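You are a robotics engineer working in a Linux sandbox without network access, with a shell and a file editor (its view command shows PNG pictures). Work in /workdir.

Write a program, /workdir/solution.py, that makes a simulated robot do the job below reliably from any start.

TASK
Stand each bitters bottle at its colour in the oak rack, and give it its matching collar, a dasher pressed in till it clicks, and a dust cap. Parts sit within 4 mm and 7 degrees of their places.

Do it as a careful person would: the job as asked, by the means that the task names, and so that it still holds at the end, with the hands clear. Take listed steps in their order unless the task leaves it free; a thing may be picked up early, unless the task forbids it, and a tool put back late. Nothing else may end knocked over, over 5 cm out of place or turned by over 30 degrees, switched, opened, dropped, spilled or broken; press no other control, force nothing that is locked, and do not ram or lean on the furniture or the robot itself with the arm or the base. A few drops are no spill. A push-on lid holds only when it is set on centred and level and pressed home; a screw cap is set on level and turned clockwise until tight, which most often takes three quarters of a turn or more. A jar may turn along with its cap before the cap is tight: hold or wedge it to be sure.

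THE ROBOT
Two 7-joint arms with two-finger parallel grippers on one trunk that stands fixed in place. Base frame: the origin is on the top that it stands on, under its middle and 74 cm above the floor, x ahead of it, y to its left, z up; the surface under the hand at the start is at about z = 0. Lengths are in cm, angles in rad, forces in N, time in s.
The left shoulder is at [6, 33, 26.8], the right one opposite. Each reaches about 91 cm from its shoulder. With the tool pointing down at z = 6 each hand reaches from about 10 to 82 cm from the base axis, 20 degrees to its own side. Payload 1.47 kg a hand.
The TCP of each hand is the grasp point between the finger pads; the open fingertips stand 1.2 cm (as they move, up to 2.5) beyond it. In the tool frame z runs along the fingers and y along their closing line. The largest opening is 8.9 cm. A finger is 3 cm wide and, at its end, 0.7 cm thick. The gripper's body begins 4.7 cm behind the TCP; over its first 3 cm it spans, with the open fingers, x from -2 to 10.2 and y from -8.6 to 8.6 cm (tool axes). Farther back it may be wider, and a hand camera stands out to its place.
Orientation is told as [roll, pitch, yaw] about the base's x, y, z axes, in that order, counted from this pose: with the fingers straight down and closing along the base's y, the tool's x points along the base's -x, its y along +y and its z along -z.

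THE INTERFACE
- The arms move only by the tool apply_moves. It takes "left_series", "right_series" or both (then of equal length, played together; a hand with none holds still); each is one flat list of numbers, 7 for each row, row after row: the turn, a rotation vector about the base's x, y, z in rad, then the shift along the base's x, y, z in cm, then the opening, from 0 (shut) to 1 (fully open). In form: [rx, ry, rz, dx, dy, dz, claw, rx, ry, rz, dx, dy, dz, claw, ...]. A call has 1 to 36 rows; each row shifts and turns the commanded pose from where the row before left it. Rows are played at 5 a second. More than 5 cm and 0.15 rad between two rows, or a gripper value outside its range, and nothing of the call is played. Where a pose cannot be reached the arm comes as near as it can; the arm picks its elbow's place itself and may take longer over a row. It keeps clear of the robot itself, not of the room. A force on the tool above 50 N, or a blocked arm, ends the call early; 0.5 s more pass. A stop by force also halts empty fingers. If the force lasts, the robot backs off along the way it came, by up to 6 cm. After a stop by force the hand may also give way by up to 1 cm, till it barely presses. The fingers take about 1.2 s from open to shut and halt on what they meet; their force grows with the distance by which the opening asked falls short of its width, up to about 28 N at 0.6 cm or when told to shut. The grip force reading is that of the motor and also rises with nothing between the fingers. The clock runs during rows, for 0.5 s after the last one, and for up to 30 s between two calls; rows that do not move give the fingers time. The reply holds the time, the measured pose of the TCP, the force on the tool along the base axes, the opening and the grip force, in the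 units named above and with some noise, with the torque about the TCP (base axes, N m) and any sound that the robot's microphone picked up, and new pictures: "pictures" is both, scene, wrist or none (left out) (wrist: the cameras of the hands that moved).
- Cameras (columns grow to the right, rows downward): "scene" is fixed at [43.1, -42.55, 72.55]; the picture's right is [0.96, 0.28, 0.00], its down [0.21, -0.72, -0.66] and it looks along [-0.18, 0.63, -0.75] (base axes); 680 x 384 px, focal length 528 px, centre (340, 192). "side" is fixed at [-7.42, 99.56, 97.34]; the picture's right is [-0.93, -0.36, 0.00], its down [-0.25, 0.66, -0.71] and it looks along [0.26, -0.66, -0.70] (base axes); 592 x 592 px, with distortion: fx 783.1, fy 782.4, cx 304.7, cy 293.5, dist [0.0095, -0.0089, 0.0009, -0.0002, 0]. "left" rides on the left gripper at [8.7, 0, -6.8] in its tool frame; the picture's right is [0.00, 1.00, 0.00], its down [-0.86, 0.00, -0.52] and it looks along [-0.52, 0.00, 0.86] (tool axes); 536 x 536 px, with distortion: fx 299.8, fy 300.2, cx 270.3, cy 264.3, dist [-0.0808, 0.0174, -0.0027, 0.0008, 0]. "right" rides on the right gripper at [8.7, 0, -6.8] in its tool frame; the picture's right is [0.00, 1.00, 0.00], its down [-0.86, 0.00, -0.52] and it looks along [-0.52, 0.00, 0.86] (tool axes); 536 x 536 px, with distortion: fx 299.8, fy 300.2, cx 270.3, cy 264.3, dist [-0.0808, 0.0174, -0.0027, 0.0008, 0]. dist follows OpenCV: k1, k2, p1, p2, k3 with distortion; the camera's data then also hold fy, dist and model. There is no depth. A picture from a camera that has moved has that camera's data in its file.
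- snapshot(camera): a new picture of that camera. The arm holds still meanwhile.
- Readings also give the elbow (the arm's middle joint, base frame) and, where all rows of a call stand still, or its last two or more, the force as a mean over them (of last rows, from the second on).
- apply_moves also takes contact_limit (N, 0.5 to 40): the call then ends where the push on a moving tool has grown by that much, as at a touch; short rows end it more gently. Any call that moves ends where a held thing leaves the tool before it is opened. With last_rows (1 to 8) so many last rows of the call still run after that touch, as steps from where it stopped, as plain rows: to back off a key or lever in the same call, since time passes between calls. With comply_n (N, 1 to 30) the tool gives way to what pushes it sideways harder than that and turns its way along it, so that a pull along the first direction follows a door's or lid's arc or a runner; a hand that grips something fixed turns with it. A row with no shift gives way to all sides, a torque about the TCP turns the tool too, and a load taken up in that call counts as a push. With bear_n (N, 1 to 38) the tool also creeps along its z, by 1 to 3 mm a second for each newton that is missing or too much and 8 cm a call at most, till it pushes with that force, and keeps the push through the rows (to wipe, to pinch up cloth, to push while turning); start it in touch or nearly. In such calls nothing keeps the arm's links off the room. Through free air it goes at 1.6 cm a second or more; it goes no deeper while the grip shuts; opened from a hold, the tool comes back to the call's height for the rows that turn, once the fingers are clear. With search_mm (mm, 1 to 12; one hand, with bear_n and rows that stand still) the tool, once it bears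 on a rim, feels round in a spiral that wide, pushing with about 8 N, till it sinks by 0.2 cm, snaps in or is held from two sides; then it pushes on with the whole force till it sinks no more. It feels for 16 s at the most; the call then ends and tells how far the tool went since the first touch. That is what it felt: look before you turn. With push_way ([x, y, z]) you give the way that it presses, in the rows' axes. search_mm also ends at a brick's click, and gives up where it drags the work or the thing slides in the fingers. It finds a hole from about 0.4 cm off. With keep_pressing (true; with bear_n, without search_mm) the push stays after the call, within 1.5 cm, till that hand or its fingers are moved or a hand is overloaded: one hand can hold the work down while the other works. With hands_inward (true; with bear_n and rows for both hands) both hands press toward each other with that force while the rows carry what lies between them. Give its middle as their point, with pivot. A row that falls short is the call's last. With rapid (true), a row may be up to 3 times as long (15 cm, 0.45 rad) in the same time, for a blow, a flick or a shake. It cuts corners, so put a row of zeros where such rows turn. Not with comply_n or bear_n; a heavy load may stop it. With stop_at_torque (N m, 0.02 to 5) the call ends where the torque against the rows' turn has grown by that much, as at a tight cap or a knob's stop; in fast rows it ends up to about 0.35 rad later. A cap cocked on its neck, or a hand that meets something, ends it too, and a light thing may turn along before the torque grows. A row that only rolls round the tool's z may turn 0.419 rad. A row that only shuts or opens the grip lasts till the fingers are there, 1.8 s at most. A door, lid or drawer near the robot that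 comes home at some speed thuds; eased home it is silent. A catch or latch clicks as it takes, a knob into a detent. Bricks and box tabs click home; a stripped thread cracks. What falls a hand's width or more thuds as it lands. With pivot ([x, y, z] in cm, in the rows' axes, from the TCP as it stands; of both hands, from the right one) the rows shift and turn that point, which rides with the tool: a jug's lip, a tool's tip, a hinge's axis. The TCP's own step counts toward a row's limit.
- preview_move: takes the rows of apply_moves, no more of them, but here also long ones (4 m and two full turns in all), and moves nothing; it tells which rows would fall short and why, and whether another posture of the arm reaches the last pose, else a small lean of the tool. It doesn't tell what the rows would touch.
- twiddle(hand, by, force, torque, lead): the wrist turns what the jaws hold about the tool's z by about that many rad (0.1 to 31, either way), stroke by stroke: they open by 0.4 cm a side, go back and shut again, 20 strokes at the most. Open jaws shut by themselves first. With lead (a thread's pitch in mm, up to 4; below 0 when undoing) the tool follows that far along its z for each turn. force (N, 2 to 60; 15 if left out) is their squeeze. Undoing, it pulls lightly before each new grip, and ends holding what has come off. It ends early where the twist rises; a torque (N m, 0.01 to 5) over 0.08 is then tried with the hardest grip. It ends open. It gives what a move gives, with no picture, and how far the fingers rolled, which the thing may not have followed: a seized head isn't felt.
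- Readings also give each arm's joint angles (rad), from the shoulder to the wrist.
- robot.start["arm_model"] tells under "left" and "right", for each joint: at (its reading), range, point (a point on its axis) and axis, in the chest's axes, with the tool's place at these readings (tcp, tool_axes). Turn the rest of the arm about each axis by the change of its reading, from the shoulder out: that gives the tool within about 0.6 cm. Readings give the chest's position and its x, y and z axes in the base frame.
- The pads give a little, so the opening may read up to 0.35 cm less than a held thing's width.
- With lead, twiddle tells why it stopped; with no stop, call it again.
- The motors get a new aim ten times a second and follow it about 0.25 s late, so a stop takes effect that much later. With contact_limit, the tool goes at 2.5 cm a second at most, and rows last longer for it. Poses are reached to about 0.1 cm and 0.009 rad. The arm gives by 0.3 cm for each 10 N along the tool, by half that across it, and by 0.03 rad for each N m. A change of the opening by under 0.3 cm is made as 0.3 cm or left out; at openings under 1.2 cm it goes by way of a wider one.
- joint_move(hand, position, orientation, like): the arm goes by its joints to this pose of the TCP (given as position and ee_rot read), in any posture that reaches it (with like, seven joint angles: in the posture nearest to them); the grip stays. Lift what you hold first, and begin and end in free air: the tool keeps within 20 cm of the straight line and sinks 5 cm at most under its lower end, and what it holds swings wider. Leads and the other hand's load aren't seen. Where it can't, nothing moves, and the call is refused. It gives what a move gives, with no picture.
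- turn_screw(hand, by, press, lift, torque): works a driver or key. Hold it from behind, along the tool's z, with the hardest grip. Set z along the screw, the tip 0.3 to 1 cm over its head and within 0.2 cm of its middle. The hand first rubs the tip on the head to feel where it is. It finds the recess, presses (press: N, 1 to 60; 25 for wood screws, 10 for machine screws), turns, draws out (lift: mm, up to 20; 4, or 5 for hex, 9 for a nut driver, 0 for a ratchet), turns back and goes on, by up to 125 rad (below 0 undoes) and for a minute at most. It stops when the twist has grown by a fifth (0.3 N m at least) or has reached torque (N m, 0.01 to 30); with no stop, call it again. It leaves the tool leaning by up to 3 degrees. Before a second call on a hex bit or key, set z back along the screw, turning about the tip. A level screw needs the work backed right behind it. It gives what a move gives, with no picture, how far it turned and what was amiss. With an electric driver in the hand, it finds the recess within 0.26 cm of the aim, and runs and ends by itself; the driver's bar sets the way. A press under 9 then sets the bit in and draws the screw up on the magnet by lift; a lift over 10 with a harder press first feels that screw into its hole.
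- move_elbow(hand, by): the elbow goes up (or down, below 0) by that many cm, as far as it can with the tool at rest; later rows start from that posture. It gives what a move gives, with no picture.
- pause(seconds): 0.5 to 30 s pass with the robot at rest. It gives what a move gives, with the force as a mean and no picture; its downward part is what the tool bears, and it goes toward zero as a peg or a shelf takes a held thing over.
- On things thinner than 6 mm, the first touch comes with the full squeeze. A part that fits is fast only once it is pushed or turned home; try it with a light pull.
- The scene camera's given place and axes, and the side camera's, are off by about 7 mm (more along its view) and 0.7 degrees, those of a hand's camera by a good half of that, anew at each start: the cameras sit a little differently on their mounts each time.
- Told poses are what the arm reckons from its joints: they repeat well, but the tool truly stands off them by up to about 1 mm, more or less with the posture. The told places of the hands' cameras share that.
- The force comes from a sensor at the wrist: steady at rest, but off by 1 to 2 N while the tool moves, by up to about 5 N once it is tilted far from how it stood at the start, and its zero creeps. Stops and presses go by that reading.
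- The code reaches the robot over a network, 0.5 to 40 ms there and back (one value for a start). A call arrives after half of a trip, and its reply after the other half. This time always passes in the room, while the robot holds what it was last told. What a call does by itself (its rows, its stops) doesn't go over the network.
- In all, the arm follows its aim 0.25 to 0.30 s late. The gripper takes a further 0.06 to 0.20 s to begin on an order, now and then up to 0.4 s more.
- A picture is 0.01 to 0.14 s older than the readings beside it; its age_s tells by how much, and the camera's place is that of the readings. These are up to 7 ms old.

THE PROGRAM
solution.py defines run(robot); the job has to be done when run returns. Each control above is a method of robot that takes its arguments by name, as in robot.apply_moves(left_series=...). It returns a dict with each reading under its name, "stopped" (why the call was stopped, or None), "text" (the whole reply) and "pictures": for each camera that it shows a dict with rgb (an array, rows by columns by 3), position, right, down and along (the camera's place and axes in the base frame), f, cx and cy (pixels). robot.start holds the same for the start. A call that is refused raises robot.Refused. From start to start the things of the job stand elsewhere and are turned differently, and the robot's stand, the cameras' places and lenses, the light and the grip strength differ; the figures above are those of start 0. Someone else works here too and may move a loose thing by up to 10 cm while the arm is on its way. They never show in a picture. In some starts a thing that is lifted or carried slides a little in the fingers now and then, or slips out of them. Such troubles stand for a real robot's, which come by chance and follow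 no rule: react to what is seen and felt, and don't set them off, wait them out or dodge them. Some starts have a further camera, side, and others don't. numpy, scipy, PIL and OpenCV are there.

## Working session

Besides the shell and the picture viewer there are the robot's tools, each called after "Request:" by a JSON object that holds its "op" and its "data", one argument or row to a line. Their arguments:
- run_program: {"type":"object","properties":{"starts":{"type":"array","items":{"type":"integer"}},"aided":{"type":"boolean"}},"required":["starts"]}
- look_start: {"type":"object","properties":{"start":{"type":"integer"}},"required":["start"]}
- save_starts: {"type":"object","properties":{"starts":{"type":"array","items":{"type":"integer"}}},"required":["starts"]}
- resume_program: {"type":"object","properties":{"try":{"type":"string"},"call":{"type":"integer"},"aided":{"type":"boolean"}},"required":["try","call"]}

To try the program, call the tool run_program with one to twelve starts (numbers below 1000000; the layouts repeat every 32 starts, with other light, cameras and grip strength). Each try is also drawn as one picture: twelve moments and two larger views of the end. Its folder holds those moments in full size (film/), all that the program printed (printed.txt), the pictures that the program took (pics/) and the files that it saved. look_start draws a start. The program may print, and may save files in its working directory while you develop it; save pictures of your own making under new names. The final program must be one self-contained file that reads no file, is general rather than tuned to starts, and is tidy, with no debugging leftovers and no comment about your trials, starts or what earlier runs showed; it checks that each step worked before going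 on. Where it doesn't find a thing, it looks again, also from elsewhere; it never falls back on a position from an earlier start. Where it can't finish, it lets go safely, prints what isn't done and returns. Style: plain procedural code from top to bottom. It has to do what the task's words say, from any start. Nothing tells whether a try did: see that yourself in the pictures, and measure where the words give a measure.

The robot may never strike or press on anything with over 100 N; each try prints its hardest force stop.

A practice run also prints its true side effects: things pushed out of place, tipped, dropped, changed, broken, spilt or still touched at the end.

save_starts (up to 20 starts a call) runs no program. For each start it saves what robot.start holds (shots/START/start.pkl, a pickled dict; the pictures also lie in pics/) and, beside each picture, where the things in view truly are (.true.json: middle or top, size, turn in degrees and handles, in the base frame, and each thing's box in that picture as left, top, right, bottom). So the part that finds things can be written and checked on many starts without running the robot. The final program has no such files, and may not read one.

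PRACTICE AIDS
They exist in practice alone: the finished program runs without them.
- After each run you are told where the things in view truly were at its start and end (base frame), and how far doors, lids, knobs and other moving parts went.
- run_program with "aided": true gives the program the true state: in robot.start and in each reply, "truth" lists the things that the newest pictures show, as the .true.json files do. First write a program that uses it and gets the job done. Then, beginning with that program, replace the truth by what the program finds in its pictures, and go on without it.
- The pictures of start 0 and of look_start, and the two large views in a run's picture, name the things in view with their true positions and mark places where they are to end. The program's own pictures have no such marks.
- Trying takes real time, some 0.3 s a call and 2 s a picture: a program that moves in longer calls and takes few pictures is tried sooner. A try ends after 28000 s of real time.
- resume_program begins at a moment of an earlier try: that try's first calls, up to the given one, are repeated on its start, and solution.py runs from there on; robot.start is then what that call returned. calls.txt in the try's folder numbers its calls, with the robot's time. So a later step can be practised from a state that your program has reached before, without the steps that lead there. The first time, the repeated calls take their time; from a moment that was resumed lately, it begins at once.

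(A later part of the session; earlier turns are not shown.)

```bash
        trace('try', kind=kind, colour=colour, attempt=job.misses, part=part)
        if not examine(part):
            forget(part)
            job.doubted.append(part)
            look_for(middle(part))
            continue
        unwind()
        sure = kind != 'cap' or upright(part) or right_way(part, part.views) > 0.3
        if kind == 'cap' and not upright(part): trace('way', votes=float(right_way(part, part.views)))
        hold = sure and plan_move(part, seat_poses(seat_of(kind, colour)), ENTRIES[kind] + HOVER)
        trace('plan', hold=hold)
        if not hold:
            if all(passed[id(other)] for other in parts) and not bring_nearer(part):
                job.stuck.append(part)
        elif not pick(hold):
            look_for(middle(part))
        elif place(colour):
            return


def inspect():
    """Looks at the rack once more, and strikes off the topmost parts that are no longer on it."""
    views = look_round(middle(job.blocks['rack']) + 14 * UP, 10, 3)
    for colour, stack in job.stacks.items():
        while stack and not confirm(stack[-1].kind, colour, showing(views, middle(stack[-1]), 3)):
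            stack.pop()


def shortfalls():
    missing = [f'the {kind} for {colour} is not fitted' for colour in COLOURS
               for kind in list(SEATS)[len(job.stacks[colour]):]]
    return missing + [f'the dasher for {colour} did not click' for colour in COLOURS
                      for part in job.stacks[colour] if not part.home]


def run(robot):
    job.robot, job.reply, job.load, job.clicked = robot, robot.start, None, False
    job.white, job.mount, job.calibrated, job.looks = np.float32([200, 200, 200]), np.zeros(6), False, 0
    job.blocks, job.holes, job.sheet, job.fence = {}, {}, 52.0, MAP_Y[0]
    job.loose, job.stacks = [], {colour: [] for colour in COLOURS}
    job.misses, job.dice = 0, np.random.default_rng(0)
    use('right')
    go_to(station(*PARKED))
    use('left')
    for job.round in range(3):
        job.doubted, job.stuck = [], []
        survey()
        for level, kind in enumerate(SEATS):
            for colour in reversed(COLOURS):
                if len(job.stacks[colour]) == level:
                    fit(kind, colour)
        inspect()
        if all(len(stack) == len(SEATS) for stack in job.stacks.values()):
            break
    visit(station(*READY))
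    print('Not done: ' + '; '.join(shortfalls()) + '.' if shortfalls() else 'All five bottles are complete.')
EOF
cat > e5.py <<'EOF'
exec(open('/workdir/dev/ed.py').read())
s=open('/workdir/dev/src/00_head.py').read()
a=s.index('# Places for a hand'); b=s.index('# Colours: hue')
s=s[:a]+'''# Places for a hand as x, y, z, pitch and yaw. The right one is parked; the left one does the work.
PARKED = (32, -40, 34, 0, -1.0)
READY = (31, 16, 30, 0, np.pi - 0.6)
POSTURE = [0.6, -0.6, 0, 2.4, 0, 1.35, 0]  # of the arm when ready
SURVEY = [(34, 46, 24, 0.5, -0.5), (32, 44, 24, 0, -1.6), (37, 34, 20, 0, -3.0), (37, 14, 22, 0, -3.3),
          (30, 8, 24, 0, -4.6), (32, -4, 26, 0.3, -4.0), (22, 2, 28, 0.5, -2.2), (40, 6, 26, 0.5, -1.3),
          (38, 24, 24, 0.5, -1.0), (27, 30, 20, 0.2, -1.2)]
CORNERS = [(37, 26), (37, 6), (20, 16), (20, 46), (38, 48), (28, -10), (10, -2), (48, -8), (6, 50)]

'''+s[b:]
open('/workdir/dev/src/00_head.py','w').write(s)
sub("""SURE = {'bottle': 0.5,""","""SEATED = {'bottle': 0.33, 'collar': 0.36, 'dasher': 0.2, 'cap': 0.43}
SURE = {'bottle': 0.5,""")
sub("""HOVER = 4.0
""","""HOVER = 4.0
# From the rack's middle: in x to the foot of the sheet behind it, in y to where another job's kit begins.
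BOUNDS = np.array([5.5, -36.0])
TALLEST = 12.0  # of the things that aren't looked for
""")
sub("def view_of(hand, picture, place, opening):","def view_of(picture, place, opening):")
sub("job.white[hand] = np.median","job.white = np.median")
sub("Record(hand=hand, rgb=rgb / job.white[hand], ","Record(rgb=rgb / job.white, ")
sub("mounted(view, job.mount[hand])","mounted(view, job.mount)")
redef('photograph','''
def photograph():
    play([job.aim], pictures='wrist')
    return view_of(job.reply['pictures'][job.hand], reading('position'), reading('grip_width'))
''')
sub("def calibrate(hand, views):","def calibrate(views):")
sub("job.mount[hand] = error","job.mount = error")
sub("the hand cameras","the hand camera")
sub("""            view.maps[name] = toned(view.rgb, name)
""","""            view.maps[name] = toned(view.rgb, name)
            if name in job.holes:
                label = RACK_LABELS[job.holes[name]] + grid([-2.35, 2.35], [-1.05, 1.05], [0])
                paint_out(view.maps[name], view, carried(job.blocks['rack'].pose, label), 1)
""")
sub("""or of a colour; made once.""","""or of a colour outside the rack's label; made once.""")
redef('paint_out','''
def paint_out(image, view, points, margin):
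    """Clears what a convex body covers in a view, and so many pixels round it."""
    hull = cv2.convexHull(pixels(view, points).reshape(-1, 2).astype(np.int32))
    cv2.fillConvexPoly(image, hull, 0)
    cv2.polylines(image, [hull], True, 0, 2 * margin + 1)
''')
sub("paint_out(view, carried(view.tool, grid(*zip(low, high))))","paint_out(view.clear, view, carried(view.tool, grid(*zip(low, high))), 2)")
redef('rack_colours','''
def rack_colours(views):
    """The number of the rack's hole for each colour, read from the labels."""
    patch, votes = grid(np.arange(-1.8, 1.9, 0.3), [-0.6, 0, 0.6], [0]), 0
    for view in views:
        at = pixels(view, carried(job.blocks['rack'].pose, RACK_LABELS[:, None] + patch))
        votes += np.array([(toned(sample(view.rgb, at), colour) * sample(view.clear, at)).mean(1) for colour in COLOURS])
    return dict(zip(COLOURS, linear_sum_assignment(votes, maximize=True)[1]))
''')
sub("""    maps[(norm((points - BASES['left'])[..., :2], axis=-1) < 6.5) | (points[..., 0] > job.sheet + 3)] = 0
""","""    x, y, z = np.moveaxis(points, -1, 0)
    maps[(column_gap(x, y, z) < 1) | (x > job.sheet + 3) | (y < job.fence - 2)] = 0
""")
sub("apart(middle(other), middle(thing)) < 1.5 for other in job.doubted","apart(middle(other), middle(thing)) < 2 for other in job.doubted")
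EOF
python3 e5.py
python3 - <<'EOF'
import re
s=open('/workdir/dev/x_dev.py').read()
s=s.replace("def view_of(hand,picture,place,opening):\n    v=_view_of(hand,picture,place,opening)","def view_of(picture,place,opening):\n    v=_view_of(picture,place,opening)").replace("dict(hand=hand,picture","dict(picture")
s=s.replace("wrap('pick',lambda r,h,hold:f'{r} {h} {fmt(hold.part)} w{width(h)}')","wrap('pick',lambda r,hold:f'{r} {fmt(hold.part)} w{reading(\"grip_width\")}')").replace("wrap('put_down',lambda r,h:fmt(r))","wrap('put_down',lambda r:fmt(r))").replace("wrap('carry',lambda r,h,*a:f'{r} z{fmt(job.aim[h][:3,2])} x{fmt(job.aim[h][:3,0])}')","wrap('carry',lambda r,*a:f'{r} z{fmt(job.aim[:3,2])} x{fmt(job.aim[:3,0])}')")
open('/workdir/dev/x_dev.py','w').write(s)
s=open('/workdir/dev/lib.py').read()
s=s.replace("job.white={h:np.float32([200,200,200]) for h in BASES}; job.mount={h:np.zeros(6) for h in BASES}","job.white=np.float32([200,200,200]); job.mount=np.zeros(6); job.hand='left'; job.base=BASES['left']; job.holes={}; job.fence=-28; job.aim=station(*READY); job.claw=1; job.reply={'left_joint angles':[0]*7,'left_grip_width':3.0}")
s=s.replace("job.mount=s.D['mount'];","m=s.D['mount']; job.mount=m['left'] if isinstance(m,dict) else m;").replace("view_of(r['hand'],p,","view_of(p,")
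s=s.replace("job.sheet=job.blocks['rack'].pose[0,3]+5.5","job.sheet,job.fence=job.blocks['rack'].pose[:2,3]+BOUNDS")
open('/workdir/dev/lib.py','w').write(s)
EOF
sed -i 's/look_over=lambda h:V/look_over=lambda:V/' t9.py; python3 build.py x_dev.py; python3 -m pyflakes ../solution.py 2>&1 | head
cat > t25.py <<'EOF'
exec(open('/workdir/dev/lib.py').read())
ims=[]
for run in ['016_start48','016_start60','016_start24','016_start11','016_start46','016_start55','014_start6','014_start8']:
    R=Run(run); T=R.world(10); V=R.views(0,10); MAP_Y=np.arange(-40,25,CELL)
    im=u8(overhead(V,'rgb',2.0)).copy(); ry=job.blocks['rack'].pose[1,3]
    for d in (-30,-36,-42): cv2.line(im,(int((ry+d+40)/CELL),0),(int((ry+d+40)/CELL),300),(0,0,255),1)
    for t in T:
        if t.kind=='cup': cv2.circle(im,(int((t.pose[1,3]+40)/CELL),int(t.pose[0,3]/CELL)),11,(0,255,0),1)
    cv2.putText(im,run[-2:]+f' {ry:.0f}',(2,14),0,.5,(0,0,255),1); ims.append(cv2.resize(im,None,fx=1.45,fy=1.45))
tile(ims,4)
EOF
python3 t25.py
```

```text
1566 lines
python3.13: No module named pyflakes
```

View /workdir/dev/a.png

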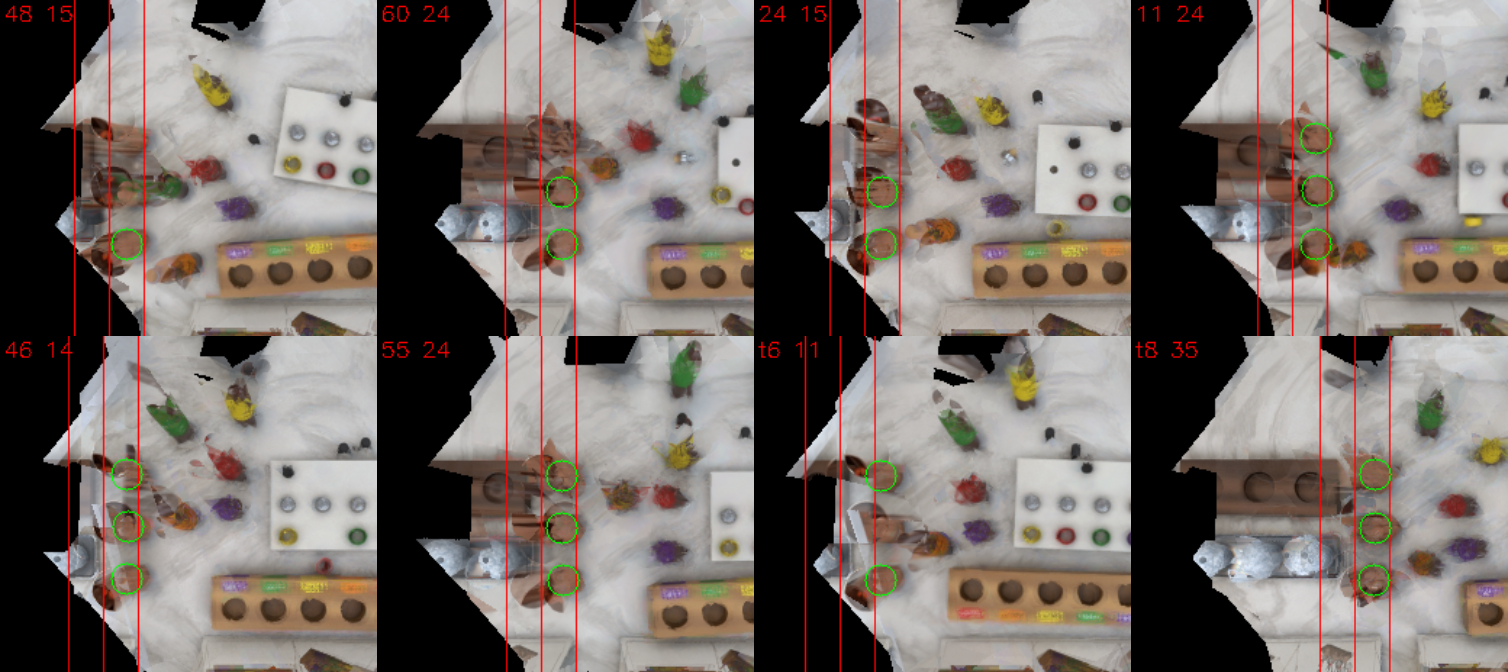

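```bash
cd /workdir/dev; wc -l src/*.py; cat src/00_head.py src/10_geom.py src/20_motion.py
```

```text
  107 src/00_head.py
   66 src/10_geom.py
  112 src/20_motion.py
  133 src/30_camera.py
  108 src/35_shapes.py
  181 src/40_match.py
   99 src/45_find.py
  236 src/50_plan.py
  154 src/60_look.py
  310 src/70_job.py
 1506 total
"""Builds the bitters set: bottles into the rack, then collars, dashers and dust caps.

Lengths are in cm, angles in rad, forces in N. A pose is a 4 x 4 matrix in the base frame. All parts
are round, so a part is told by the place of its origin and by its axis, which points up once it is fitted.
"""
from collections import Counter
from functools import lru_cache
from types import SimpleNamespace as Record

import cv2
import numpy as np
from numpy.linalg import inv, norm
from scipy.optimize import least_squares, linear_sum_assignment
from scipy.spatial.transform import Rotation

UP = np.array([0.0, 0.0, 1.0])

# The robot.
BASES = {'left': np.array([6.0, 33.0, 0.0]), 'right': np.array([6.0, -33.0, 0.0])}
DOWNWARD = np.diag([-1.0, 1.0, -1.0])
OPENING = 8.89
CAMERA_PLACE = np.array([8.7, 0.0, -6.8])
CAMERA_AXES = np.array([[0, 1, 0], [-0.8561, 0, -0.5169], [-0.5169, 0, 0.8561]]).T

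# Places for a hand as x, y, z, pitch and yaw. The right one is parked; the left one does the work.
PARKED = (32, -40, 34, 0, -1.0)
READY = (31, 16, 30, 0, np.pi - 0.6)
POSTURE = [0.6, -0.6, 0, 2.4, 0, 1.35, 0]  # of the arm when ready
SURVEY = [(34, 46, 24, 0.5, -0.5), (32, 44, 24, 0, -1.6), (37, 34, 20, 0, -3.0), (37, 14, 22, 0, -3.3),
          (30, 8, 24, 0, -4.6), (32, -4, 26, 0.3, -4.0), (22, 2, 28, 0.5, -2.2), (40, 6, 26, 0.5, -1.3),
          (38, 24, 24, 0.5, -1.0), (27, 30, 20, 0.2, -1.2)]
CORNERS = [(37, 26), (37, 6), (20, 16), (20, 46), (38, 48), (28, -10), (10, -2), (48, -8), (6, 50)]

# Colours: hue and its tolerance in degrees, then the ranges of saturation and of brightness (white is 1).
COLOURS = ('red', 'orange', 'yellow', 'green', 'purple')
TONES = {'red': (2, 10, 0.45, 2, 0.45, 9), 'orange': (26, 7, 0.54, 2, 0.5, 9), 'yellow': (52, 11, 0.42, 2, 0.45, 9),
         'green': (120, 28, 0.25, 2, 0.25, 9), 'purple': (270, 22, 0.25, 2, 0.25, 9),
         'black': (0, 999, -1, 0.24, -1, 0.45), 'cork': (31, 11, 0.22, 0.62, 0.45, 9),
         'copper': (15, 11, 0.3, 2, 0.55, 9), 'oak': (28, 8, 0.3, 0.56, 0.62, 9), 'pale': (0, 999, -1, 0.15, 0.8, 9)}

# Round things by the corners of their section (radius, height). The letters tell what a picture shows there:
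# r a rim at the corner, w an outline of the wall up to the next corner, p the thing's colour on that wall.
SECTIONS = {
    'bottle': [(0, 0, ''), (2, 0, 'w'), (2, 2.65, 'rwp'), (2, 6.15, 'rw'), (2, 6.9, ''), (1.7, 7.45, ''),
               (0.98, 7.95, 'w'), (0.98, 10.4, 'r'), (0.7, 10.4, 'r'), (0.6, 8, ''), (0, 8, '')],
    'collar': [(1.12, 0, 'rp'), (1.45, 0, 'rwp'), (1.45, 1.3, 'rp'), (1.12, 1.3, 'r')],
    'dasher': [(0, -1.18, 'p'), (0.48, -1.18, 'rwp'), (0.56, -0.6, 'wp'), (0.56, 0, ''), (1.3, 0, 'rw'),
               (1.3, 0.95, 'r'), (0.29, 0.95, 'w'), (0.29, 2.4, ''), (0.15, 2.65, 'r'), (0, 2.65, '')],
    'cap': [(0.45, 0, 'p'), (0.85, 0, 'rwp'), (0.85, 2.05, 'r'), (0.68, 2.2, 'rp'), (0, 2.2, ''), (0, 1.9, ''),
            (0.45, 1.9, '')],
    'cup': [(0, 0, ''), (2.5, 0, 'rwp'), (2.88, 9.35, 'r'), (0, 9.35, '')]}
# The rises of the axis at which they can come to rest.
RESTS = {'bottle': (np.pi / 2, 0), 'collar': (np.pi / 2, 0, 0.7), 'dasher': (np.pi / 2, 0, 0.6, -0.6),
         'cap': (np.pi / 2, 0), 'cup': (np.pi / 2,)}

# The rack and the board that the dashers stand in, with the middles of their holes and labels.
BLOCKS = {'rack': np.array([34, 8.5, 3.4]), 'board': np.array([30, 15.5, 1.8])}
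RACK_HOLES = np.array([[6.6 * k, 0.87, 3.4] for k in range(-2, 3)])
RACK_LABELS = np.array([[6.6 * k, -2.9, 3.4] for k in range(-2, 3)])
BOARD_HOLES = np.array([[6.0 * k, 0, 1.8] for k in range(-2, 3)])

# How much a pose may give when it is fitted to pictures: along x, y, z and about them.
STANDING = (1, 1, 0.01, 1e-4, 1e-4, 1e-4)
LYING = (1, 1, 0.1, 0.1, 0.1, 0.3)
FLAT = (1, 1, 0.01, 1e-4, 1e-4, 0.1)

# How a kind is looked for: by what (None is its colour), at which heights, how broad a patch, how far round
# the patch.
SEARCHES = {'bottle': (None, (2.5, 4.4), 1.0, 1.8), 'collar': (None, (1.0, 2.8, 4.4), 0.7, 1.2),
            'dasher': ('busy', (1.3, 3.1), 0.6, 1.0), 'cap': (None, (1.0, 2.8, 4.4), 0.35, 1.0),
            'cup': (None, (6.0,), 1.6, 2.0)}
# The agreement with the pictures from which a thing may be there, and from which it surely is.
LIKELY = {'bottle': 0.35, 'collar': 0.35, 'dasher': 0.24, 'cap': 0.45, 'cup': 0.4}
SEATED = {'bottle': 0.33, 'collar': 0.36, 'dasher': 0.2, 'cap': 0.43}
SURE = {'bottle': 0.5, 'collar': 0.56, 'dasher': 0.36, 'cap': 0.62, 'cup': 0.6}

# What is to be found, by kind and colour.
PART_TONES = {'dasher': 'cork', 'cap': 'black'}
PARTS = {**{(kind, colour): 1 for kind in ('bottle', 'collar') for colour in COLOURS},
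         **{sort: 5 for sort in reversed(PART_TONES.items())}}
CUPS = {('cup', 'copper'): 3}

# Handling. Where the pads may go: the width there, and from where to where along the axis.
GRIPS = {'bottle': [(2.04, 8.2, 10.4), (4.0, 3.0, 6.6)], 'collar': [(2.9, 0, 1.3)], 'dasher': [(2.6, 0, 0.95)],
         'cap': [(1.7, 0.7, 2.1)]}
SEATS = {'bottle': 1.2, 'collar': 9.25, 'dasher': 11.6, 'cap': 12.55}  # heights of the fitted parts' origins
ENTRIES = {'bottle': 2.2, 'collar': 2.35, 'dasher': 1.18, 'cap': 1.7}  # how far above that they begin to go in
SLACK = {'bottle': 0.0, 'collar': 0.4, 'dasher': 0.15, 'cap': 0.25}  # how far above it they may be let go
LAY_DOWN = {'bottle': (np.pi / 2,), 'collar': (np.pi / 2, 0), 'dasher': (0,), 'cap': (np.pi / 2, 0, -0.6)}
# Where a part is tried when it meets a rim: along the pads, where the camera tells least, and across them.
PROBES = [(0, 0), (0.15, 0), (-0.15, 0), (0.3, 0), (-0.3, 0), (0, 0), (0, 0.13), (0, -0.13), (0.45, 0), (-0.45, 0),
          (0, 0), (0.15, 0.15), (-0.15, -0.15), (0.15, -0.15), (-0.15, 0.15), (0.6, 0), (-0.6, 0)]
HOVER = 4.0
# From the rack's middle: in x to the foot of the sheet behind it, in y to where another job's kit begins.
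BOUNDS = np.array([5.5, -36.0])
TALLEST = 12.0  # of the things that aren't looked for
# The arms' bases and the mast between them: x, y, radius, and how much wider they are at shoulder height.
COLUMNS = [(6, 33, 5.5, 4.5), (6, -33, 5.5, 4.5), (-1, 0, 6.5, 0)]

SIGHT = np.geomspace(0.1, 8, 16)  # steps along a line of sight
FAR = 3.0  # gaps are reckoned up to this
CELL = 0.25  # of the maps of the table
MAP_X, MAP_Y = np.arange(0, 58, CELL), np.arange(-28, 68, CELL)

job = Record()


# ---------------------------------------------------------------- geometry


def turn(v):
    """Rotation matrix of a rotation vector."""
    return Rotation.from_rotvec(v).as_matrix()


def yawed(angle):
    return turn([0, 0, angle])


def turn_between(new, old):
    """Rotation vector that takes the axes old to the axes new."""
    return Rotation.from_matrix(new @ old.T).as_rotvec()


def unit(v):
    v = np.asarray(v, float)
    return v / (norm(v, axis=-1, keepdims=True) + 1e-12)


def swing(a, b):
    """The shortest rotation vector that takes direction a to direction b."""
    across = np.cross(a, b)
    if norm(across) < 1e-6 and np.dot(a, b) < 0:
        return np.pi * unit(np.cross(a, [0.6, 0.8, 0.01]))
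    return unit(across) * np.arctan2(norm(across), np.dot(a, b))


def axes_along(axis):
    return turn(swing(UP, axis))


def heading(angle, rise=0.0):
    return np.array([np.cos(angle) * np.cos(rise), np.sin(angle) * np.cos(rise), np.sin(rise)])


def grid(*steps):
    return np.stack(np.meshgrid(*steps, indexing='ij'), -1).reshape(-1, len(steps))


def apart(a, b):
    """Level distance between two points."""
    return float(np.hypot(a[0] - b[0], a[1] - b[1]))


def pose_of(place, axes):
    pose = np.eye(4)
    pose[:3, :3], pose[:3, 3] = axes, place
    return pose


def shifted(pose, by):
    return pose_of(pose[:3, 3] + by, pose[:3, :3])


def carried(pose, points):
    """Points given in the axes of a pose, in the frame that the pose stands in."""
    return np.asarray(points) @ pose[:3, :3].T + pose[:3, 3]


def station(x, y, z, pitch, yaw):
    return pose_of([x, y, z], yawed(yaw) @ turn([0, pitch, 0]) @ DOWNWARD)


# ---------------------------------------------------------------- moving the hand


def reading(name):
    return job.reply[f'{job.hand}_{name}']


def told_pose():
    return pose_of(reading('position'), Rotation.from_euler('xyz', reading('ee_rot')).as_matrix() @ DOWNWARD)


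def use(hand):
    """Makes a hand the one that moves."""
    job.hand, job.base = hand, BASES[hand]
    job.aim, job.claw = told_pose(), 1.0


def round_base(pose):
    """A pose as the arm has it: bearing, radius, height, two angles of lean, and the spin of the wrist."""
    x, y, z = pose[:3, 3] - job.base
    bearing = np.arctan2(y, x)
    axes = yawed(-bearing) @ pose[:3, :3] @ DOWNWARD
    lean = swing(UP, axes[:, 2])
    level = turn(-lean) @ axes
    return np.array([bearing, np.hypot(x, y), z, *lean[:2], np.arctan2(-level[1, 0], level[0, 0]) % (2 * np.pi)])


def line(start, end):
    """The straight way between two poses, as a function of 0 to 1."""
    spin, shift = turn_between(end[:3, :3], start[:3, :3]), end[:3, 3] - start[:3, 3]
    return lambda t: pose_of(start[:3, 3] + t * shift, turn(t * spin) @ start[:3, :3])


def arc(start, end):
    """The way between two poses round the arm's base. The tool straightens up between two different leans."""
    first, last = round_base(start), round_base(end)
    if not 0.6 < first[5] < 2 * np.pi - 0.6 and np.allclose(start[:3, :3], job.aim[:3, :3], atol=0.02):
        wrist = reading('joint angles')[6] * np.sign(job.base[1])
        first[5] += 2 * np.pi * np.round((np.pi - wrist - first[5]) / (2 * np.pi))

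    def pose_at(t):
        bearing, radius, z, lean_x, lean_y, spin = first + t * (last - first)
        if norm(last[3:5] - first[3:5]) > 0.5:
            lean_x, lean_y = abs(2 * t - 1) * (first if t < 0.5 else last)[3:5]
        axes = yawed(bearing) @ turn([lean_x, lean_y, 0]) @ yawed(-spin) @ DOWNWARD
        return pose_of(job.base + radius * heading(bearing) + z * UP, axes)
    return pose_at


def rows_through(start, poses):
    return np.array([[*turn_between(b[:3, :3], a[:3, :3]), *(b[:3, 3] - a[:3, 3])]
                     for a, b in zip([start] + poses, poses)])


def length(way):
    """How many rows a way takes at full speed."""
    rows = rows_through(way(0), [way(t) for t in np.arange(1, 9) / 8])
    return 8 * max(norm(rows[:, :3], axis=1).max() / 0.135, norm(rows[:, 3:], axis=1).max() / 4.4)


def paced(way, speed):
    """The poses of a way, one for each row, with a gentle start and stop."""
    count = int(length(way) / speed) + 3
    steps = np.minimum(1, np.minimum(np.arange(1, count + 1), np.arange(count, 0, -1)) / 2.5)
    return [way(t) for t in np.cumsum(steps) / steps.sum()]


def series(poses):
    rows = rows_through(job.aim, poses)
    return {job.hand + '_series': np.c_[rows, np.full(len(rows), job.claw)].ravel().tolist()}


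def play(poses, **options):
    """Sends the hand through poses. Tells whether it came to the last one."""
    for first in range(0, len(poses), 36):
        batch = poses[first:first + 36]
        try:
            job.reply = job.robot.apply_moves(**series(batch), **options)
        except job.robot.Refused:
            return False
        job.aim = batch[-1]
        job.clicked |= any(text.startswith('heard') and ('snap' in text or 'click' in text)
                           for text in job.reply['text'].splitlines())
        if job.reply['stopped'] or norm(told_pose()[:3, 3] - batch[-1][:3, 3]) > 0.6:
            job.aim = told_pose()
            return False
    return True


def follow(ways, speed=1.0, **options):
    return play([pose for way in ways if length(way) > 1e-3 for pose in paced(way, speed)] + [ways[-1](1)], **options)


def glide(pose, speed=0.5, **options):
    return follow([line(job.aim, pose)], speed, **options)


def set_jaws(opening):
    job.claw = float(np.clip(opening / OPENING, 0, 1))
    play([job.aim] * 2)


def in_reach(ways):
    """Asks the robot whether the hand can follow these ways from where it is."""
    shares = [max(1, round(min(length(way) / 2.5, 34 / len(ways)))) for way in ways]
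    poses = [way(step / count) for way, count in zip(ways, shares) for step in range(1, count + 1)]
    try:
        return job.hand + ' hand would fall short' not in job.robot.preview_move(**series(poses[:36]))
    except job.robot.Refused:
        return False
```

```bash
cd /workdir/dev; cat src/30_camera.py src/35_shapes.py src/40_match.py
```

```text
# ---------------------------------------------------------------- the hand camera


def gripper_boxes(opening):
    """The gripper as boxes in the tool's axes, each by two corners; the pads come first."""
    half, tip = opening / 2, fingertip(opening)
    boxes = []
    for low, high in [((-1.5, half, tip - 3.9), (1.5, half + 0.75, tip)),
                      ((-0.8, half + 0.4, tip - 3.9), (0.8, half + 1.35, tip - 1.3)),
                      ((-1.6, half + 0.4, tip - 5.4), (1.6, half + 2.0, tip - 3.9)),
                      ((-0.8, half, tip - 7.0), (0.8, half + 3.7, tip - 5.2)),
                      ((-0.8, 0, tip - 9.0), (0.8, min(half + 5.1, 8.6), tip - 6.4))]:
        boxes += [(low, high), ((low[0], -high[1], low[2]), (high[0], -low[1], high[2]))]
    return np.array(boxes + [((-2.2, -5.3, -8.0), (2.2, 5.3, -4.7)), ((-3.8, -5.3, -16.0), (3.8, 5.3, -8.0)),
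                             ((-4.3, -4.3, -26.0), (4.3, 4.3, -16.0)), ((-5.8, -1.8, -12.0), (-3.8, 1.8, -7.7)),
                             ((6.9, -1.7, -9.8), (10.7, 1.7, -5.8)), ((3.8, -1.0, -12.2), (7.5, 1.0, -8.5))])


def fingertip(opening):
    """How far the fingertips stand beyond the TCP."""
    return np.sqrt(5.5 ** 2 - (opening / 2 - 0.9) ** 2) - 2.99


def mounted(view, error):
    """The true pose of a view's camera, given the six errors of its mount."""
    return view.tool @ pose_of(CAMERA_PLACE + error[:3], CAMERA_AXES @ turn(error[3:]))


def pixels(view, points):
    """Where points lie in a picture; those behind the camera come to lie far outside."""
    local = (points - view.camera[:3, 3]) @ view.camera[:3, :3]
    depth = np.maximum(local[..., 2], 1e-3)
    x, y = local[..., 0] / depth, local[..., 1] / depth
    k1, k2, p1, p2, k3 = view.dist
    square = np.minimum(x * x + y * y, 2.0)
    stretch = 1 + square * (k1 + square * (k2 + square * k3)) + 2 * p1 * y.clip(-1, 1) + 2 * p2 * x.clip(-1, 1)
    flat = np.stack([x * stretch + p2 * square, y * stretch + p1 * square], -1)
    return (flat * view.focal + view.centre).clip(-3000, 3000)


def sample(image, at):
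    """An image's values at pixels; zero outside it."""
    flat = at.reshape(-1, 2).astype(np.float32)
    padded = np.resize(flat, (len(flat) // 1024 + 1, 1024, 2))
    values = cv2.remap(image, padded, None, cv2.INTER_LINEAR)
    return values.reshape(-1, *image.shape[2:])[:len(flat)].reshape(at.shape[:-1] + image.shape[2:])


def paint_out(image, view, points, margin):
    """Clears what a convex body covers in a view, and so many pixels round it."""
    hull = cv2.convexHull(pixels(view, points).reshape(-1, 2).astype(np.int32))
    cv2.fillConvexPoly(image, hull, 0)
    cv2.polylines(image, [hull], True, 0, 2 * margin + 1)


def view_of(picture, place, opening):
    """A picture made ready: its colours freed of cast and exposure, and the gripper marked as hiding."""
    rgb = picture['rgb'].astype(np.float32)
    upper = rgb[:440:4, ::4].reshape(-1, 3)
    low = upper.min(1)
    pale = upper[(low > np.percentile(low, 70)) & (low > 0.65 * upper.max(1))]
    if len(pale) > 100:
        job.white = np.median(pale, axis=0)
    axes = Rotation.from_matrix(np.array([picture['right'], picture['down'], picture['along']]).T).as_matrix()
    view = Record(rgb=rgb / job.white, tool=pose_of(place, axes @ CAMERA_AXES.T), maps={},
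                  focal=np.array([picture['f'], picture.get('fy', picture['f'])]),
                  centre=np.array([picture['cx'], picture['cy']]) - 0.5,
                  dist=np.array(picture.get('dist', np.zeros(5))), clear=np.ones(rgb.shape[:2], np.float32))
    view.camera = mounted(view, job.mount)
    for low, high in gripper_boxes(opening)[:10]:
        paint_out(view.clear, view, carried(view.tool, grid(*zip(low, high))), 2)
    view.clear[int(0.92 * len(rgb)):] = 0
    view.clear[:3] = view.clear[:, :3] = view.clear[:, -3:] = 0
    return view


def photograph():
    play([job.aim], pictures='wrist')
    return view_of(job.reply['pictures'][job.hand], reading('position'), reading('grip_width'))


def matched_rays(views):
    """Pairs of sight lines that show the same spot: two view numbers and two directions in the cameras' axes."""
    sift, found, pairs = cv2.SIFT_create(1500, contrastThreshold=0.012), [], []
    for view in views:
        grey = (200 * view.rgb.mean(2)).clip(0, 255).astype(np.uint8)
        spots, marks = sift.detectAndCompute(grey, view.clear.astype(np.uint8))
        flat = (np.array([spot.pt for spot in spots]) - 0.25 - view.centre) / view.focal
        flat = cv2.undistortPoints(flat[:, None], np.eye(3), view.dist)[:, 0]
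        found.append((unit(np.c_[flat, np.ones(len(flat))]), np.sqrt(marks / (marks.sum(1, keepdims=True) + 1))))
    for i, (rays, marks) in enumerate(found):
        for j, (other_rays, other_marks) in enumerate(found[:i]):
            likeness = marks @ other_marks.T
            best = np.argmax(likeness, axis=1)
            second, first = (1 - np.partition(likeness, -2, axis=1)[:, -2:]).T
            pairs += [(i, j, *rays[k], *other_rays[best[k]]) for k in np.flatnonzero(first < 0.56 * second)]
    return np.array(pairs)


def crossings(error, views, pairs):
    """For pairs of sight lines: by how many pixels they miss, where they cross, and how far off that is."""
    cameras = np.array([mounted(view, error) for view in views])
    one, other = cameras[pairs[:, 0].astype(int)], cameras[pairs[:, 1].astype(int)]
    a = np.einsum('nij,nj->ni', one[:, :3, :3], pairs[:, 2:5])
    b = np.einsum('nij,nj->ni', other[:, :3, :3], pairs[:, 5:8])
    between, across = other[:, :3, 3] - one[:, :3, 3], np.cross(a, b)
    square = (across ** 2).sum(1) + 1e-12
    ranges = np.stack([(np.cross(between, ray) * across).sum(1) / square for ray in (b, a)], 1)
    miss = (between * unit(across)).sum(1) / (norm(ranges, axis=1) + 1e-9) * views[0].focal[0]
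    return miss, one[:, :3, 3] + a * ranges[:, :1], ranges


def calibrate(views):
    """Finds how the camera sits on its mount: sight lines must meet, and those to the table at its height."""
    pairs, error = matched_rays(views), np.zeros(6)
    miss, spots, ranges = crossings(error, views, pairs)
    pairs = pairs[(abs(miss) < 14) & (ranges.min(1) > 10) & (ranges.max(1) < 60) & (spots[:, 2] > -2.5)]

    def faults(error, on_table):
        miss, spots, _ = crossings(error, views, pairs)
        return np.r_[miss, 1.5 * spots[on_table, 2], error / [1, 1, 1, 0.02, 0.02, 0.02]]

    on_table = np.zeros(len(pairs), bool)
    for scale in (3, 0.6, 0.5):
        error = least_squares(faults, error, args=(on_table,), loss='cauchy', f_scale=scale).x
        miss, spots, _ = crossings(error, views, pairs)
        on_table = (abs(spots[:, 2]) < 0.5) & (abs(miss) < 1) & (scale < 1)
    job.mount = error
    for view in views:
        view.camera = mounted(view, error)
    return (abs(miss) < 1).sum() > 60


# ---------------------------------------------------------------- shapes


def circle(radius, middle, count):
    """Points round a level circle, with their directions."""
    angles = np.arange(count) * 2 * np.pi / count
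    outward = np.c_[np.cos(angles), np.sin(angles), 0 * angles]
    return np.c_[middle + radius * outward, np.cross(UP, outward)]


def stroke(start, end, count):
    """Points along a straight edge, with their directions."""
    step = np.subtract(end, start)
    return np.c_[start + np.outer((np.arange(count) + 0.5) / count, step), np.tile(unit(step), (count, 1))]


def rectangle(middle, size):
    corners = middle + np.array([[1, 1, 0], [-1, 1, 0], [-1, -1, 0], [1, -1, 0]]) * [size[0] / 2, size[1] / 2, 0]
    return np.vstack([stroke(a, b, int(1.5 * norm(b - a)) + 1) for a, b in zip(corners, np.roll(corners, 1, 0))])


def round_shape(section):
    corners = np.array([row[:2] for row in section], float)
    sides = list(zip(corners, np.roll(corners, -1, 0), [row[2] for row in section]))
    solid = np.zeros((800, 320), np.uint8)
    cv2.fillPoly(solid, [np.round((corners + [0, 5]) * 40).astype(np.int32)], 1)
    gap = (cv2.distanceTransform(1 - solid, cv2.DIST_L2, 5) - cv2.distanceTransform(solid, cv2.DIST_L2, 5)) / 40
    rims = [circle(a[0], a[1] * UP, int(8 + 14 * min(a[0], 2))) for a, _, marks in sides if 'r' in marks]
    paint = [circle(r, z * UP, 14)[:, :3] for a, b, marks in sides if 'p' in marks
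             for r, z in (0.7 * a + 0.3 * b, 0.3 * a + 0.7 * b)]
    centre = (corners[:, 1].min() + corners[:, 1].max()) / 2
    return Record(corners=corners, nearness=np.maximum(FAR - gap, 0), edges=np.vstack(rims), paint=np.vstack(paint),
                  walls=[(a, b) for a, b, marks in sides if 'w' in marks], middle=centre * UP,
                  radius=norm(corners - [0, centre], axis=1).max())


def block_shape(kind):
    size = BLOCKS[kind]
    edges = [rectangle(size[2] * UP, size)]
    if kind == 'rack':
        edges += [circle(2.22, hole, 30) for hole in RACK_HOLES] + [rectangle(at, (4.4, 1.8)) for at in RACK_LABELS]
    return Record(edges=np.vstack(edges), paint=np.zeros((0, 3)), walls=[], middle=size[2] / 2 * UP,
                  radius=norm(size) / 2)


SHAPES = {**{kind: round_shape(rows) for kind, rows in SECTIONS.items()}, **{kind: block_shape(kind) for kind in BLOCKS}}


def thing_at(kind, tone, pose, beside=()):
    """A thing of the room, with those beside it that may hide some of it."""
    return Record(kind=kind, tone=tone, pose=pose, beside=list(beside), score=0.0, views=[])


def twin(thing):
    return Record(**vars(thing))


def middle(thing):
    return carried(thing.pose, SHAPES[thing.kind].middle)


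def flipped(thing):
    """The same round thing, taken the other way up."""
    over = pose_of(2 * SHAPES[thing.kind].middle, turn([np.pi, 0, 0]))
    return Record(**{**vars(thing), 'pose': thing.pose @ over})


def own_gap(kind, local):
    """How far points, given in a shape's axes, are from it; below zero inside."""
    if kind in BLOCKS:
        beyond = abs(local - SHAPES[kind].middle) - BLOCKS[kind] / 2
        return norm(np.maximum(beyond, 0), axis=-1) + np.minimum(beyond.max(-1), 0)
    at = np.stack([np.hypot(local[..., 0], local[..., 1]), local[..., 2] + 5], -1)
    return FAR - sample(SHAPES[kind].nearness, 40 * at)


def gap_to(thing, points):
    return own_gap(thing.kind, carried(inv(thing.pose), points))


def neighbours(spot, things):
    return [thing for thing in things if gap_to(thing, spot) < (5 if thing.kind in BLOCKS else 2.5)]


def depth_of(kind, rise):
    """How far a round thing reaches below its origin when its axis rises by this angle."""
    return (SHAPES[kind].corners @ [np.cos(rise), -np.sin(rise)]).max()


def outline(thing, view):
    """What a view should show of a thing: edge points, their directions, and points that bear its colour."""
    shape, eye = SHAPES[thing.kind], carried(inv(thing.pose), view.camera[:3, 3])
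    edges = [shape.edges]
    for (r0, z0), (r1, z1) in shape.walls:
        share = (r0 + (r1 - r0) / (z1 - z0) * (eye[2] - z0)) / (np.hypot(eye[0], eye[1]) + 1e-9)
        for side in (-1, 1) if abs(share) < 0.95 else ():
            out = heading(np.arctan2(eye[1], eye[0]) + side * np.arccos(share))
            edges.append(stroke(r0 * out + z0 * UP, r1 * out + z1 * UP, int(3 + 2.5 * abs(z1 - z0))))

    def in_sight(points):
        rays = carried(thing.pose, points[:, None] + unit(eye - points)[:, None] * SIGHT[:, None])
        return np.min([gap_to(other, rays).min(1, initial=FAR) for other in [thing] + thing.beside], axis=0) > -0.06

    edges = np.vstack(edges)
    edges, paint = edges[in_sight(edges[:, :3])], shape.paint[in_sight(shape.paint)]
    return carried(thing.pose, edges[:, :3]), edges[:, 3:] @ thing.pose[:3, :3].T, carried(thing.pose, paint)


# ---------------------------------------------------------------- matching shapes to pictures


def toned(rgb, tone):
    """How much each pixel has of a colour, from 0 to 1."""
    hue, tolerance, dull, vivid, dark, bright = TONES[tone]
    h, s, v = cv2.split(cv2.cvtColor(rgb, cv2.COLOR_RGB2HSV))
    inside = [(tolerance - abs((h - hue + 180) % 360 - 180)) / 6, (s - dull) / 0.12, (vivid - s) / 0.12,
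              (v - dark) / 0.15, (bright - v) / 0.15]
    return (np.min(inside, axis=0) + 0.5).clip(0, 1)


def grain(rgb, faint):
    """The direction of edges as cosine and sine of twice their angle, fading out for edges below faint."""
    smooth = cv2.GaussianBlur(rgb, (0, 0), 0.7)
    dx, dy = cv2.Sobel(smooth, -1, 1, 0, scale=1 / 8), cv2.Sobel(smooth, -1, 0, 1, scale=1 / 8)
    xx, yy, xy = (dx * dx).mean(2), (dy * dy).mean(2), (dx * dy).mean(2)
    return np.dstack([yy - xx, -2 * xy]) / (xx + yy + faint ** 2)[..., None]


def layer(view, name):
    """A view's map of edges, of how busy it is, or of a colour outside the rack's label; made once."""
    if name not in view.maps:
        if name == 'edges':
            view.maps[name] = grain(view.rgb, 0.025)
        elif name == 'busy':
            view.maps[name] = cv2.GaussianBlur(norm(grain(view.rgb, 0.05), axis=2), (0, 0), 3)
        else:
            view.maps[name] = toned(view.rgb, name)
            if name in job.holes:
                label = RACK_LABELS[job.holes[name]] + grid([-2.35, 2.35], [-1.05, 1.05], [0])
                paint_out(view.maps[name], view, carried(job.blocks['rack'].pose, label), 1)
    return view.maps[name]


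def doubled(way):
    x, y = np.moveaxis(unit(way), -1, 0)
    return np.stack([x * x - y * y, 2 * x * y], -1)


def in_view(view, spot, known):
    around = spot + grid([-0.7, 0.7], [-0.7, 0.7], [0])
    ray = spot + np.outer(np.arange(1, 15, 0.7), unit(view.camera[:3, 3] - spot))
    return sample(view.clear, pixels(view, around)).mean() > 0.7 and all(gap_to(thing, ray).min() > 0 for thing in known)


def showing(views, spot, count, known=()):
    """The nearest views that have a spot in sight, past the known things."""
    good = [view for view in views if in_view(view, spot, known)]
    return sorted(good, key=lambda view: norm(view.camera[:3, 3] - spot))[:count]


def agreement(thing, views, shifts=np.zeros((1, 3))):
    """How well the views show a thing, from 0 to 1, for each of some shifts of it."""
    def moved(view, points):
        at = pixels(view, points)
        return at + np.einsum('mk,knd->mnd', shifts, pixels(view, points + 0.1 * np.eye(3)[:, None]) - at) * 10

    scores = []
    for view in views:
        points, ways, paint = outline(thing, view)
        at, spots = moved(view, points), moved(view, paint)
        along = doubled(pixels(view, points + 0.02 * ways) - pixels(view, points))
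        seen, bare = sample(view.clear, at), sample(view.clear, spots)
        score = ((sample(layer(view, 'edges'), at) * along).sum(2) * seen).sum(1) / (seen.sum(1) + 3)
        if len(paint) > 3:
            halo = circle(SHAPES[thing.kind].radius + 0.6, 0, 12)[:, :3] @ view.camera[:3, :3].T + middle(thing)
            colour = (sample(layer(view, thing.tone), spots) * bare).sum(1) / (bare.sum(1) + 0.5)
            colour *= 1 - sample(layer(view, thing.tone), moved(view, halo)).mean(1) ** 2
            weight = 0.25 if thing.kind == 'dasher' else 0.5
            score = (1 - weight) * score + weight * colour
        scores.append(score)
    best = np.sort(scores, axis=0)[len(scores) // 3:]
    return best.mean(0) if len(scores) else np.zeros(len(shifts))


def refine(thing, views, give, axes=np.eye(3), home=None):
    """Draws a thing's outline onto the edges in the views. It gives so much from home along and about these axes."""
    start = thing.pose if home is None else home
    centre = carried(start, SHAPES[thing.kind].middle)
    change = np.r_[(middle(thing) - centre) @ axes, 0, 0, 0]
    for reach in (0.3, 0.2, 0.12, 0.08, 0.08):
        normal, pull = np.diag(1 / np.square(give)), -change / np.square(give)
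        for view in views:
            points, ways, _ = outline(thing, view)
            at = pixels(view, points)
            across = unit(pixels(view, points + 0.02 * ways) - at) @ [[0, 1], [-1, 0]]
            span = max(1.5, reach * view.focal[0] / norm(view.camera[:3, 3] - centre))
            steps = np.arange(-int(4 * span) - 4, int(4 * span) + 5) / 4
            probes = at[:, None] + across[:, None] * steps[:, None]
            colours = sample(view.rgb, probes)
            contrast, steps = norm(colours[:, 8:] - colours[:, :-8], axis=2), steps[4:-4]
            peak = np.argmax(contrast * np.exp(-0.4 * (steps / span) ** 2), axis=1)
            good = (peak > 0) & (peak < len(steps) - 1) & (sample(view.clear, probes).min(1) > 0.5)
            trust = good * np.minimum(contrast.max(1) / 0.25, 1) ** 2 / (1 + (2.5 * steps[peak] / span) ** 2)
            moves = [way + 0 * points for way in axes.T] + [np.cross(way, points - centre) for way in axes.T]
            slopes = np.array([((pixels(view, points + 0.01 * move) - at) * across).sum(1) * 100 for move in moves])
            normal += 0.3 * (slopes * trust) @ slopes.T
            pull += 0.3 * (slopes * trust) @ steps[peak]
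        change += np.linalg.solve(normal, pull)
        spin = turn(axes @ change[3:])
        thing.pose = pose_of(centre + axes @ change[:3] + spin @ (start[:3, 3] - centre), spin @ start[:3, :3])
    thing.score = float(agreement(thing, views)[0])
    return thing


def slide(thing, views, reach, step=0.1, ways=np.eye(3)[:2]):
    """Moves a thing along some directions to where the views show it best."""
    steps = np.arange(-round(reach / step), round(reach / step) + 1) * step
    shifts = grid(*[steps] * len(ways)) @ ways
    scores = agreement(thing, views, shifts)
    best = np.argmax(scores - 0.02 * norm(shifts, axis=1))
    thing.pose, thing.score = shifted(thing.pose, shifts[best]), float(scores[best])
    return thing


def locate(thing, views, give, reach, ways, axes=np.eye(3)):
    """A thing as the views show it near its pose: right there, unless it plainly lies farther along these ways."""
    near = refine(twin(thing), views, give, axes)
    far = refine(slide(twin(thing), views, reach, ways=ways), views, give, axes, thing.pose)
    return far if far.score > near.score + 0.07 else near


def upright(thing):
    return abs(thing.pose[2, 2]) > 0.98


def sharpen(thing, views):
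    """Refines a thing at rest: one that stands can only shift, one that lies can also turn and rock."""
    return refine(thing, views, STANDING if upright(thing) else LYING)


def right_way(cap, views):
    """How surely a cap's open end is where its pose has it: above zero if so. The bore looks darker than its rim."""
    votes = 0
    for sign, end in ((1, cap.pose), (-1, flipped(cap).pose)):
        bore, rim = (carried(end, circle(radius, 0, 10)[:, :3]) for radius in (0.15, 0.62))
        for view in views:
            ray = view.camera[:3, 3] - end[:3, 3]
            facing = -unit(ray) @ end[:3, 2]
            sight = bore[:, None] + unit(ray) * SIGHT[:, None]
            if facing > 0.25 and sample(view.clear, pixels(view, rim)).min() > 0.9 and all(
                    gap_to(other, sight).min() > 0 for other in cap.beside):
                dark, light = (np.median(sample(view.rgb, pixels(view, points))) for points in (bore, rim))
                votes += sign * np.clip((0.75 - dark / light) * 5, -1, 1) * min(1, facing * 30 / norm(ray))
    return votes


def righted(thing, views):
    """A cap with its open end where the views show it; any other thing as it is."""
    if thing.kind == 'cap' and right_way(thing, views) < 0:
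        return sharpen(slide(flipped(thing), views, 0.2), views)
    return thing


def supports(kind, spot):
    """The heights of what a thing near this spot may rest on."""
    rack, board = (gap_to(job.blocks[block], np.array([spot[0], spot[1], 0.9])) for block in BLOCKS)
    floors = [(0, min(rack, board) > -0.85), (BLOCKS['board'][2], board < 0.6), (BLOCKS['rack'][2], rack < 0.6),
              (SEATS['bottle'], kind == 'bottle' and rack < 0)]
    return [height for height, near in floors if near]


def settle(kind, tone, spot, views, reach, known):
    """The way of resting near a spot in which the views show a thing best."""
    views, trials = showing(views, spot, 6, known), []
    beside = neighbours(spot, known)
    for rise in RESTS[kind]:
        count = 1 if abs(rise) > 1.5 else 8 if (kind, rise) in (('collar', 0), ('cap', 0)) else 16
        for floor in supports(kind, spot):
            for bearing in np.arange(count) * np.pi / 8:
                axes = axes_along(heading(bearing, rise))
                x, y, _ = spot - axes @ SHAPES[kind].middle
                trial = thing_at(kind, tone, pose_of([x, y, floor + depth_of(kind, rise)], axes), beside)
                trials.append(slide(trial, views, reach, 0.2))
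        if count == 1 and max(trial.score for trial in trials) > 0.75:
            break
    best = sorted(trials, key=lambda trial: -trial.score)[:3]
    return righted(max((sharpen(trial, views) for trial in best), key=lambda trial: trial.score), views)
```

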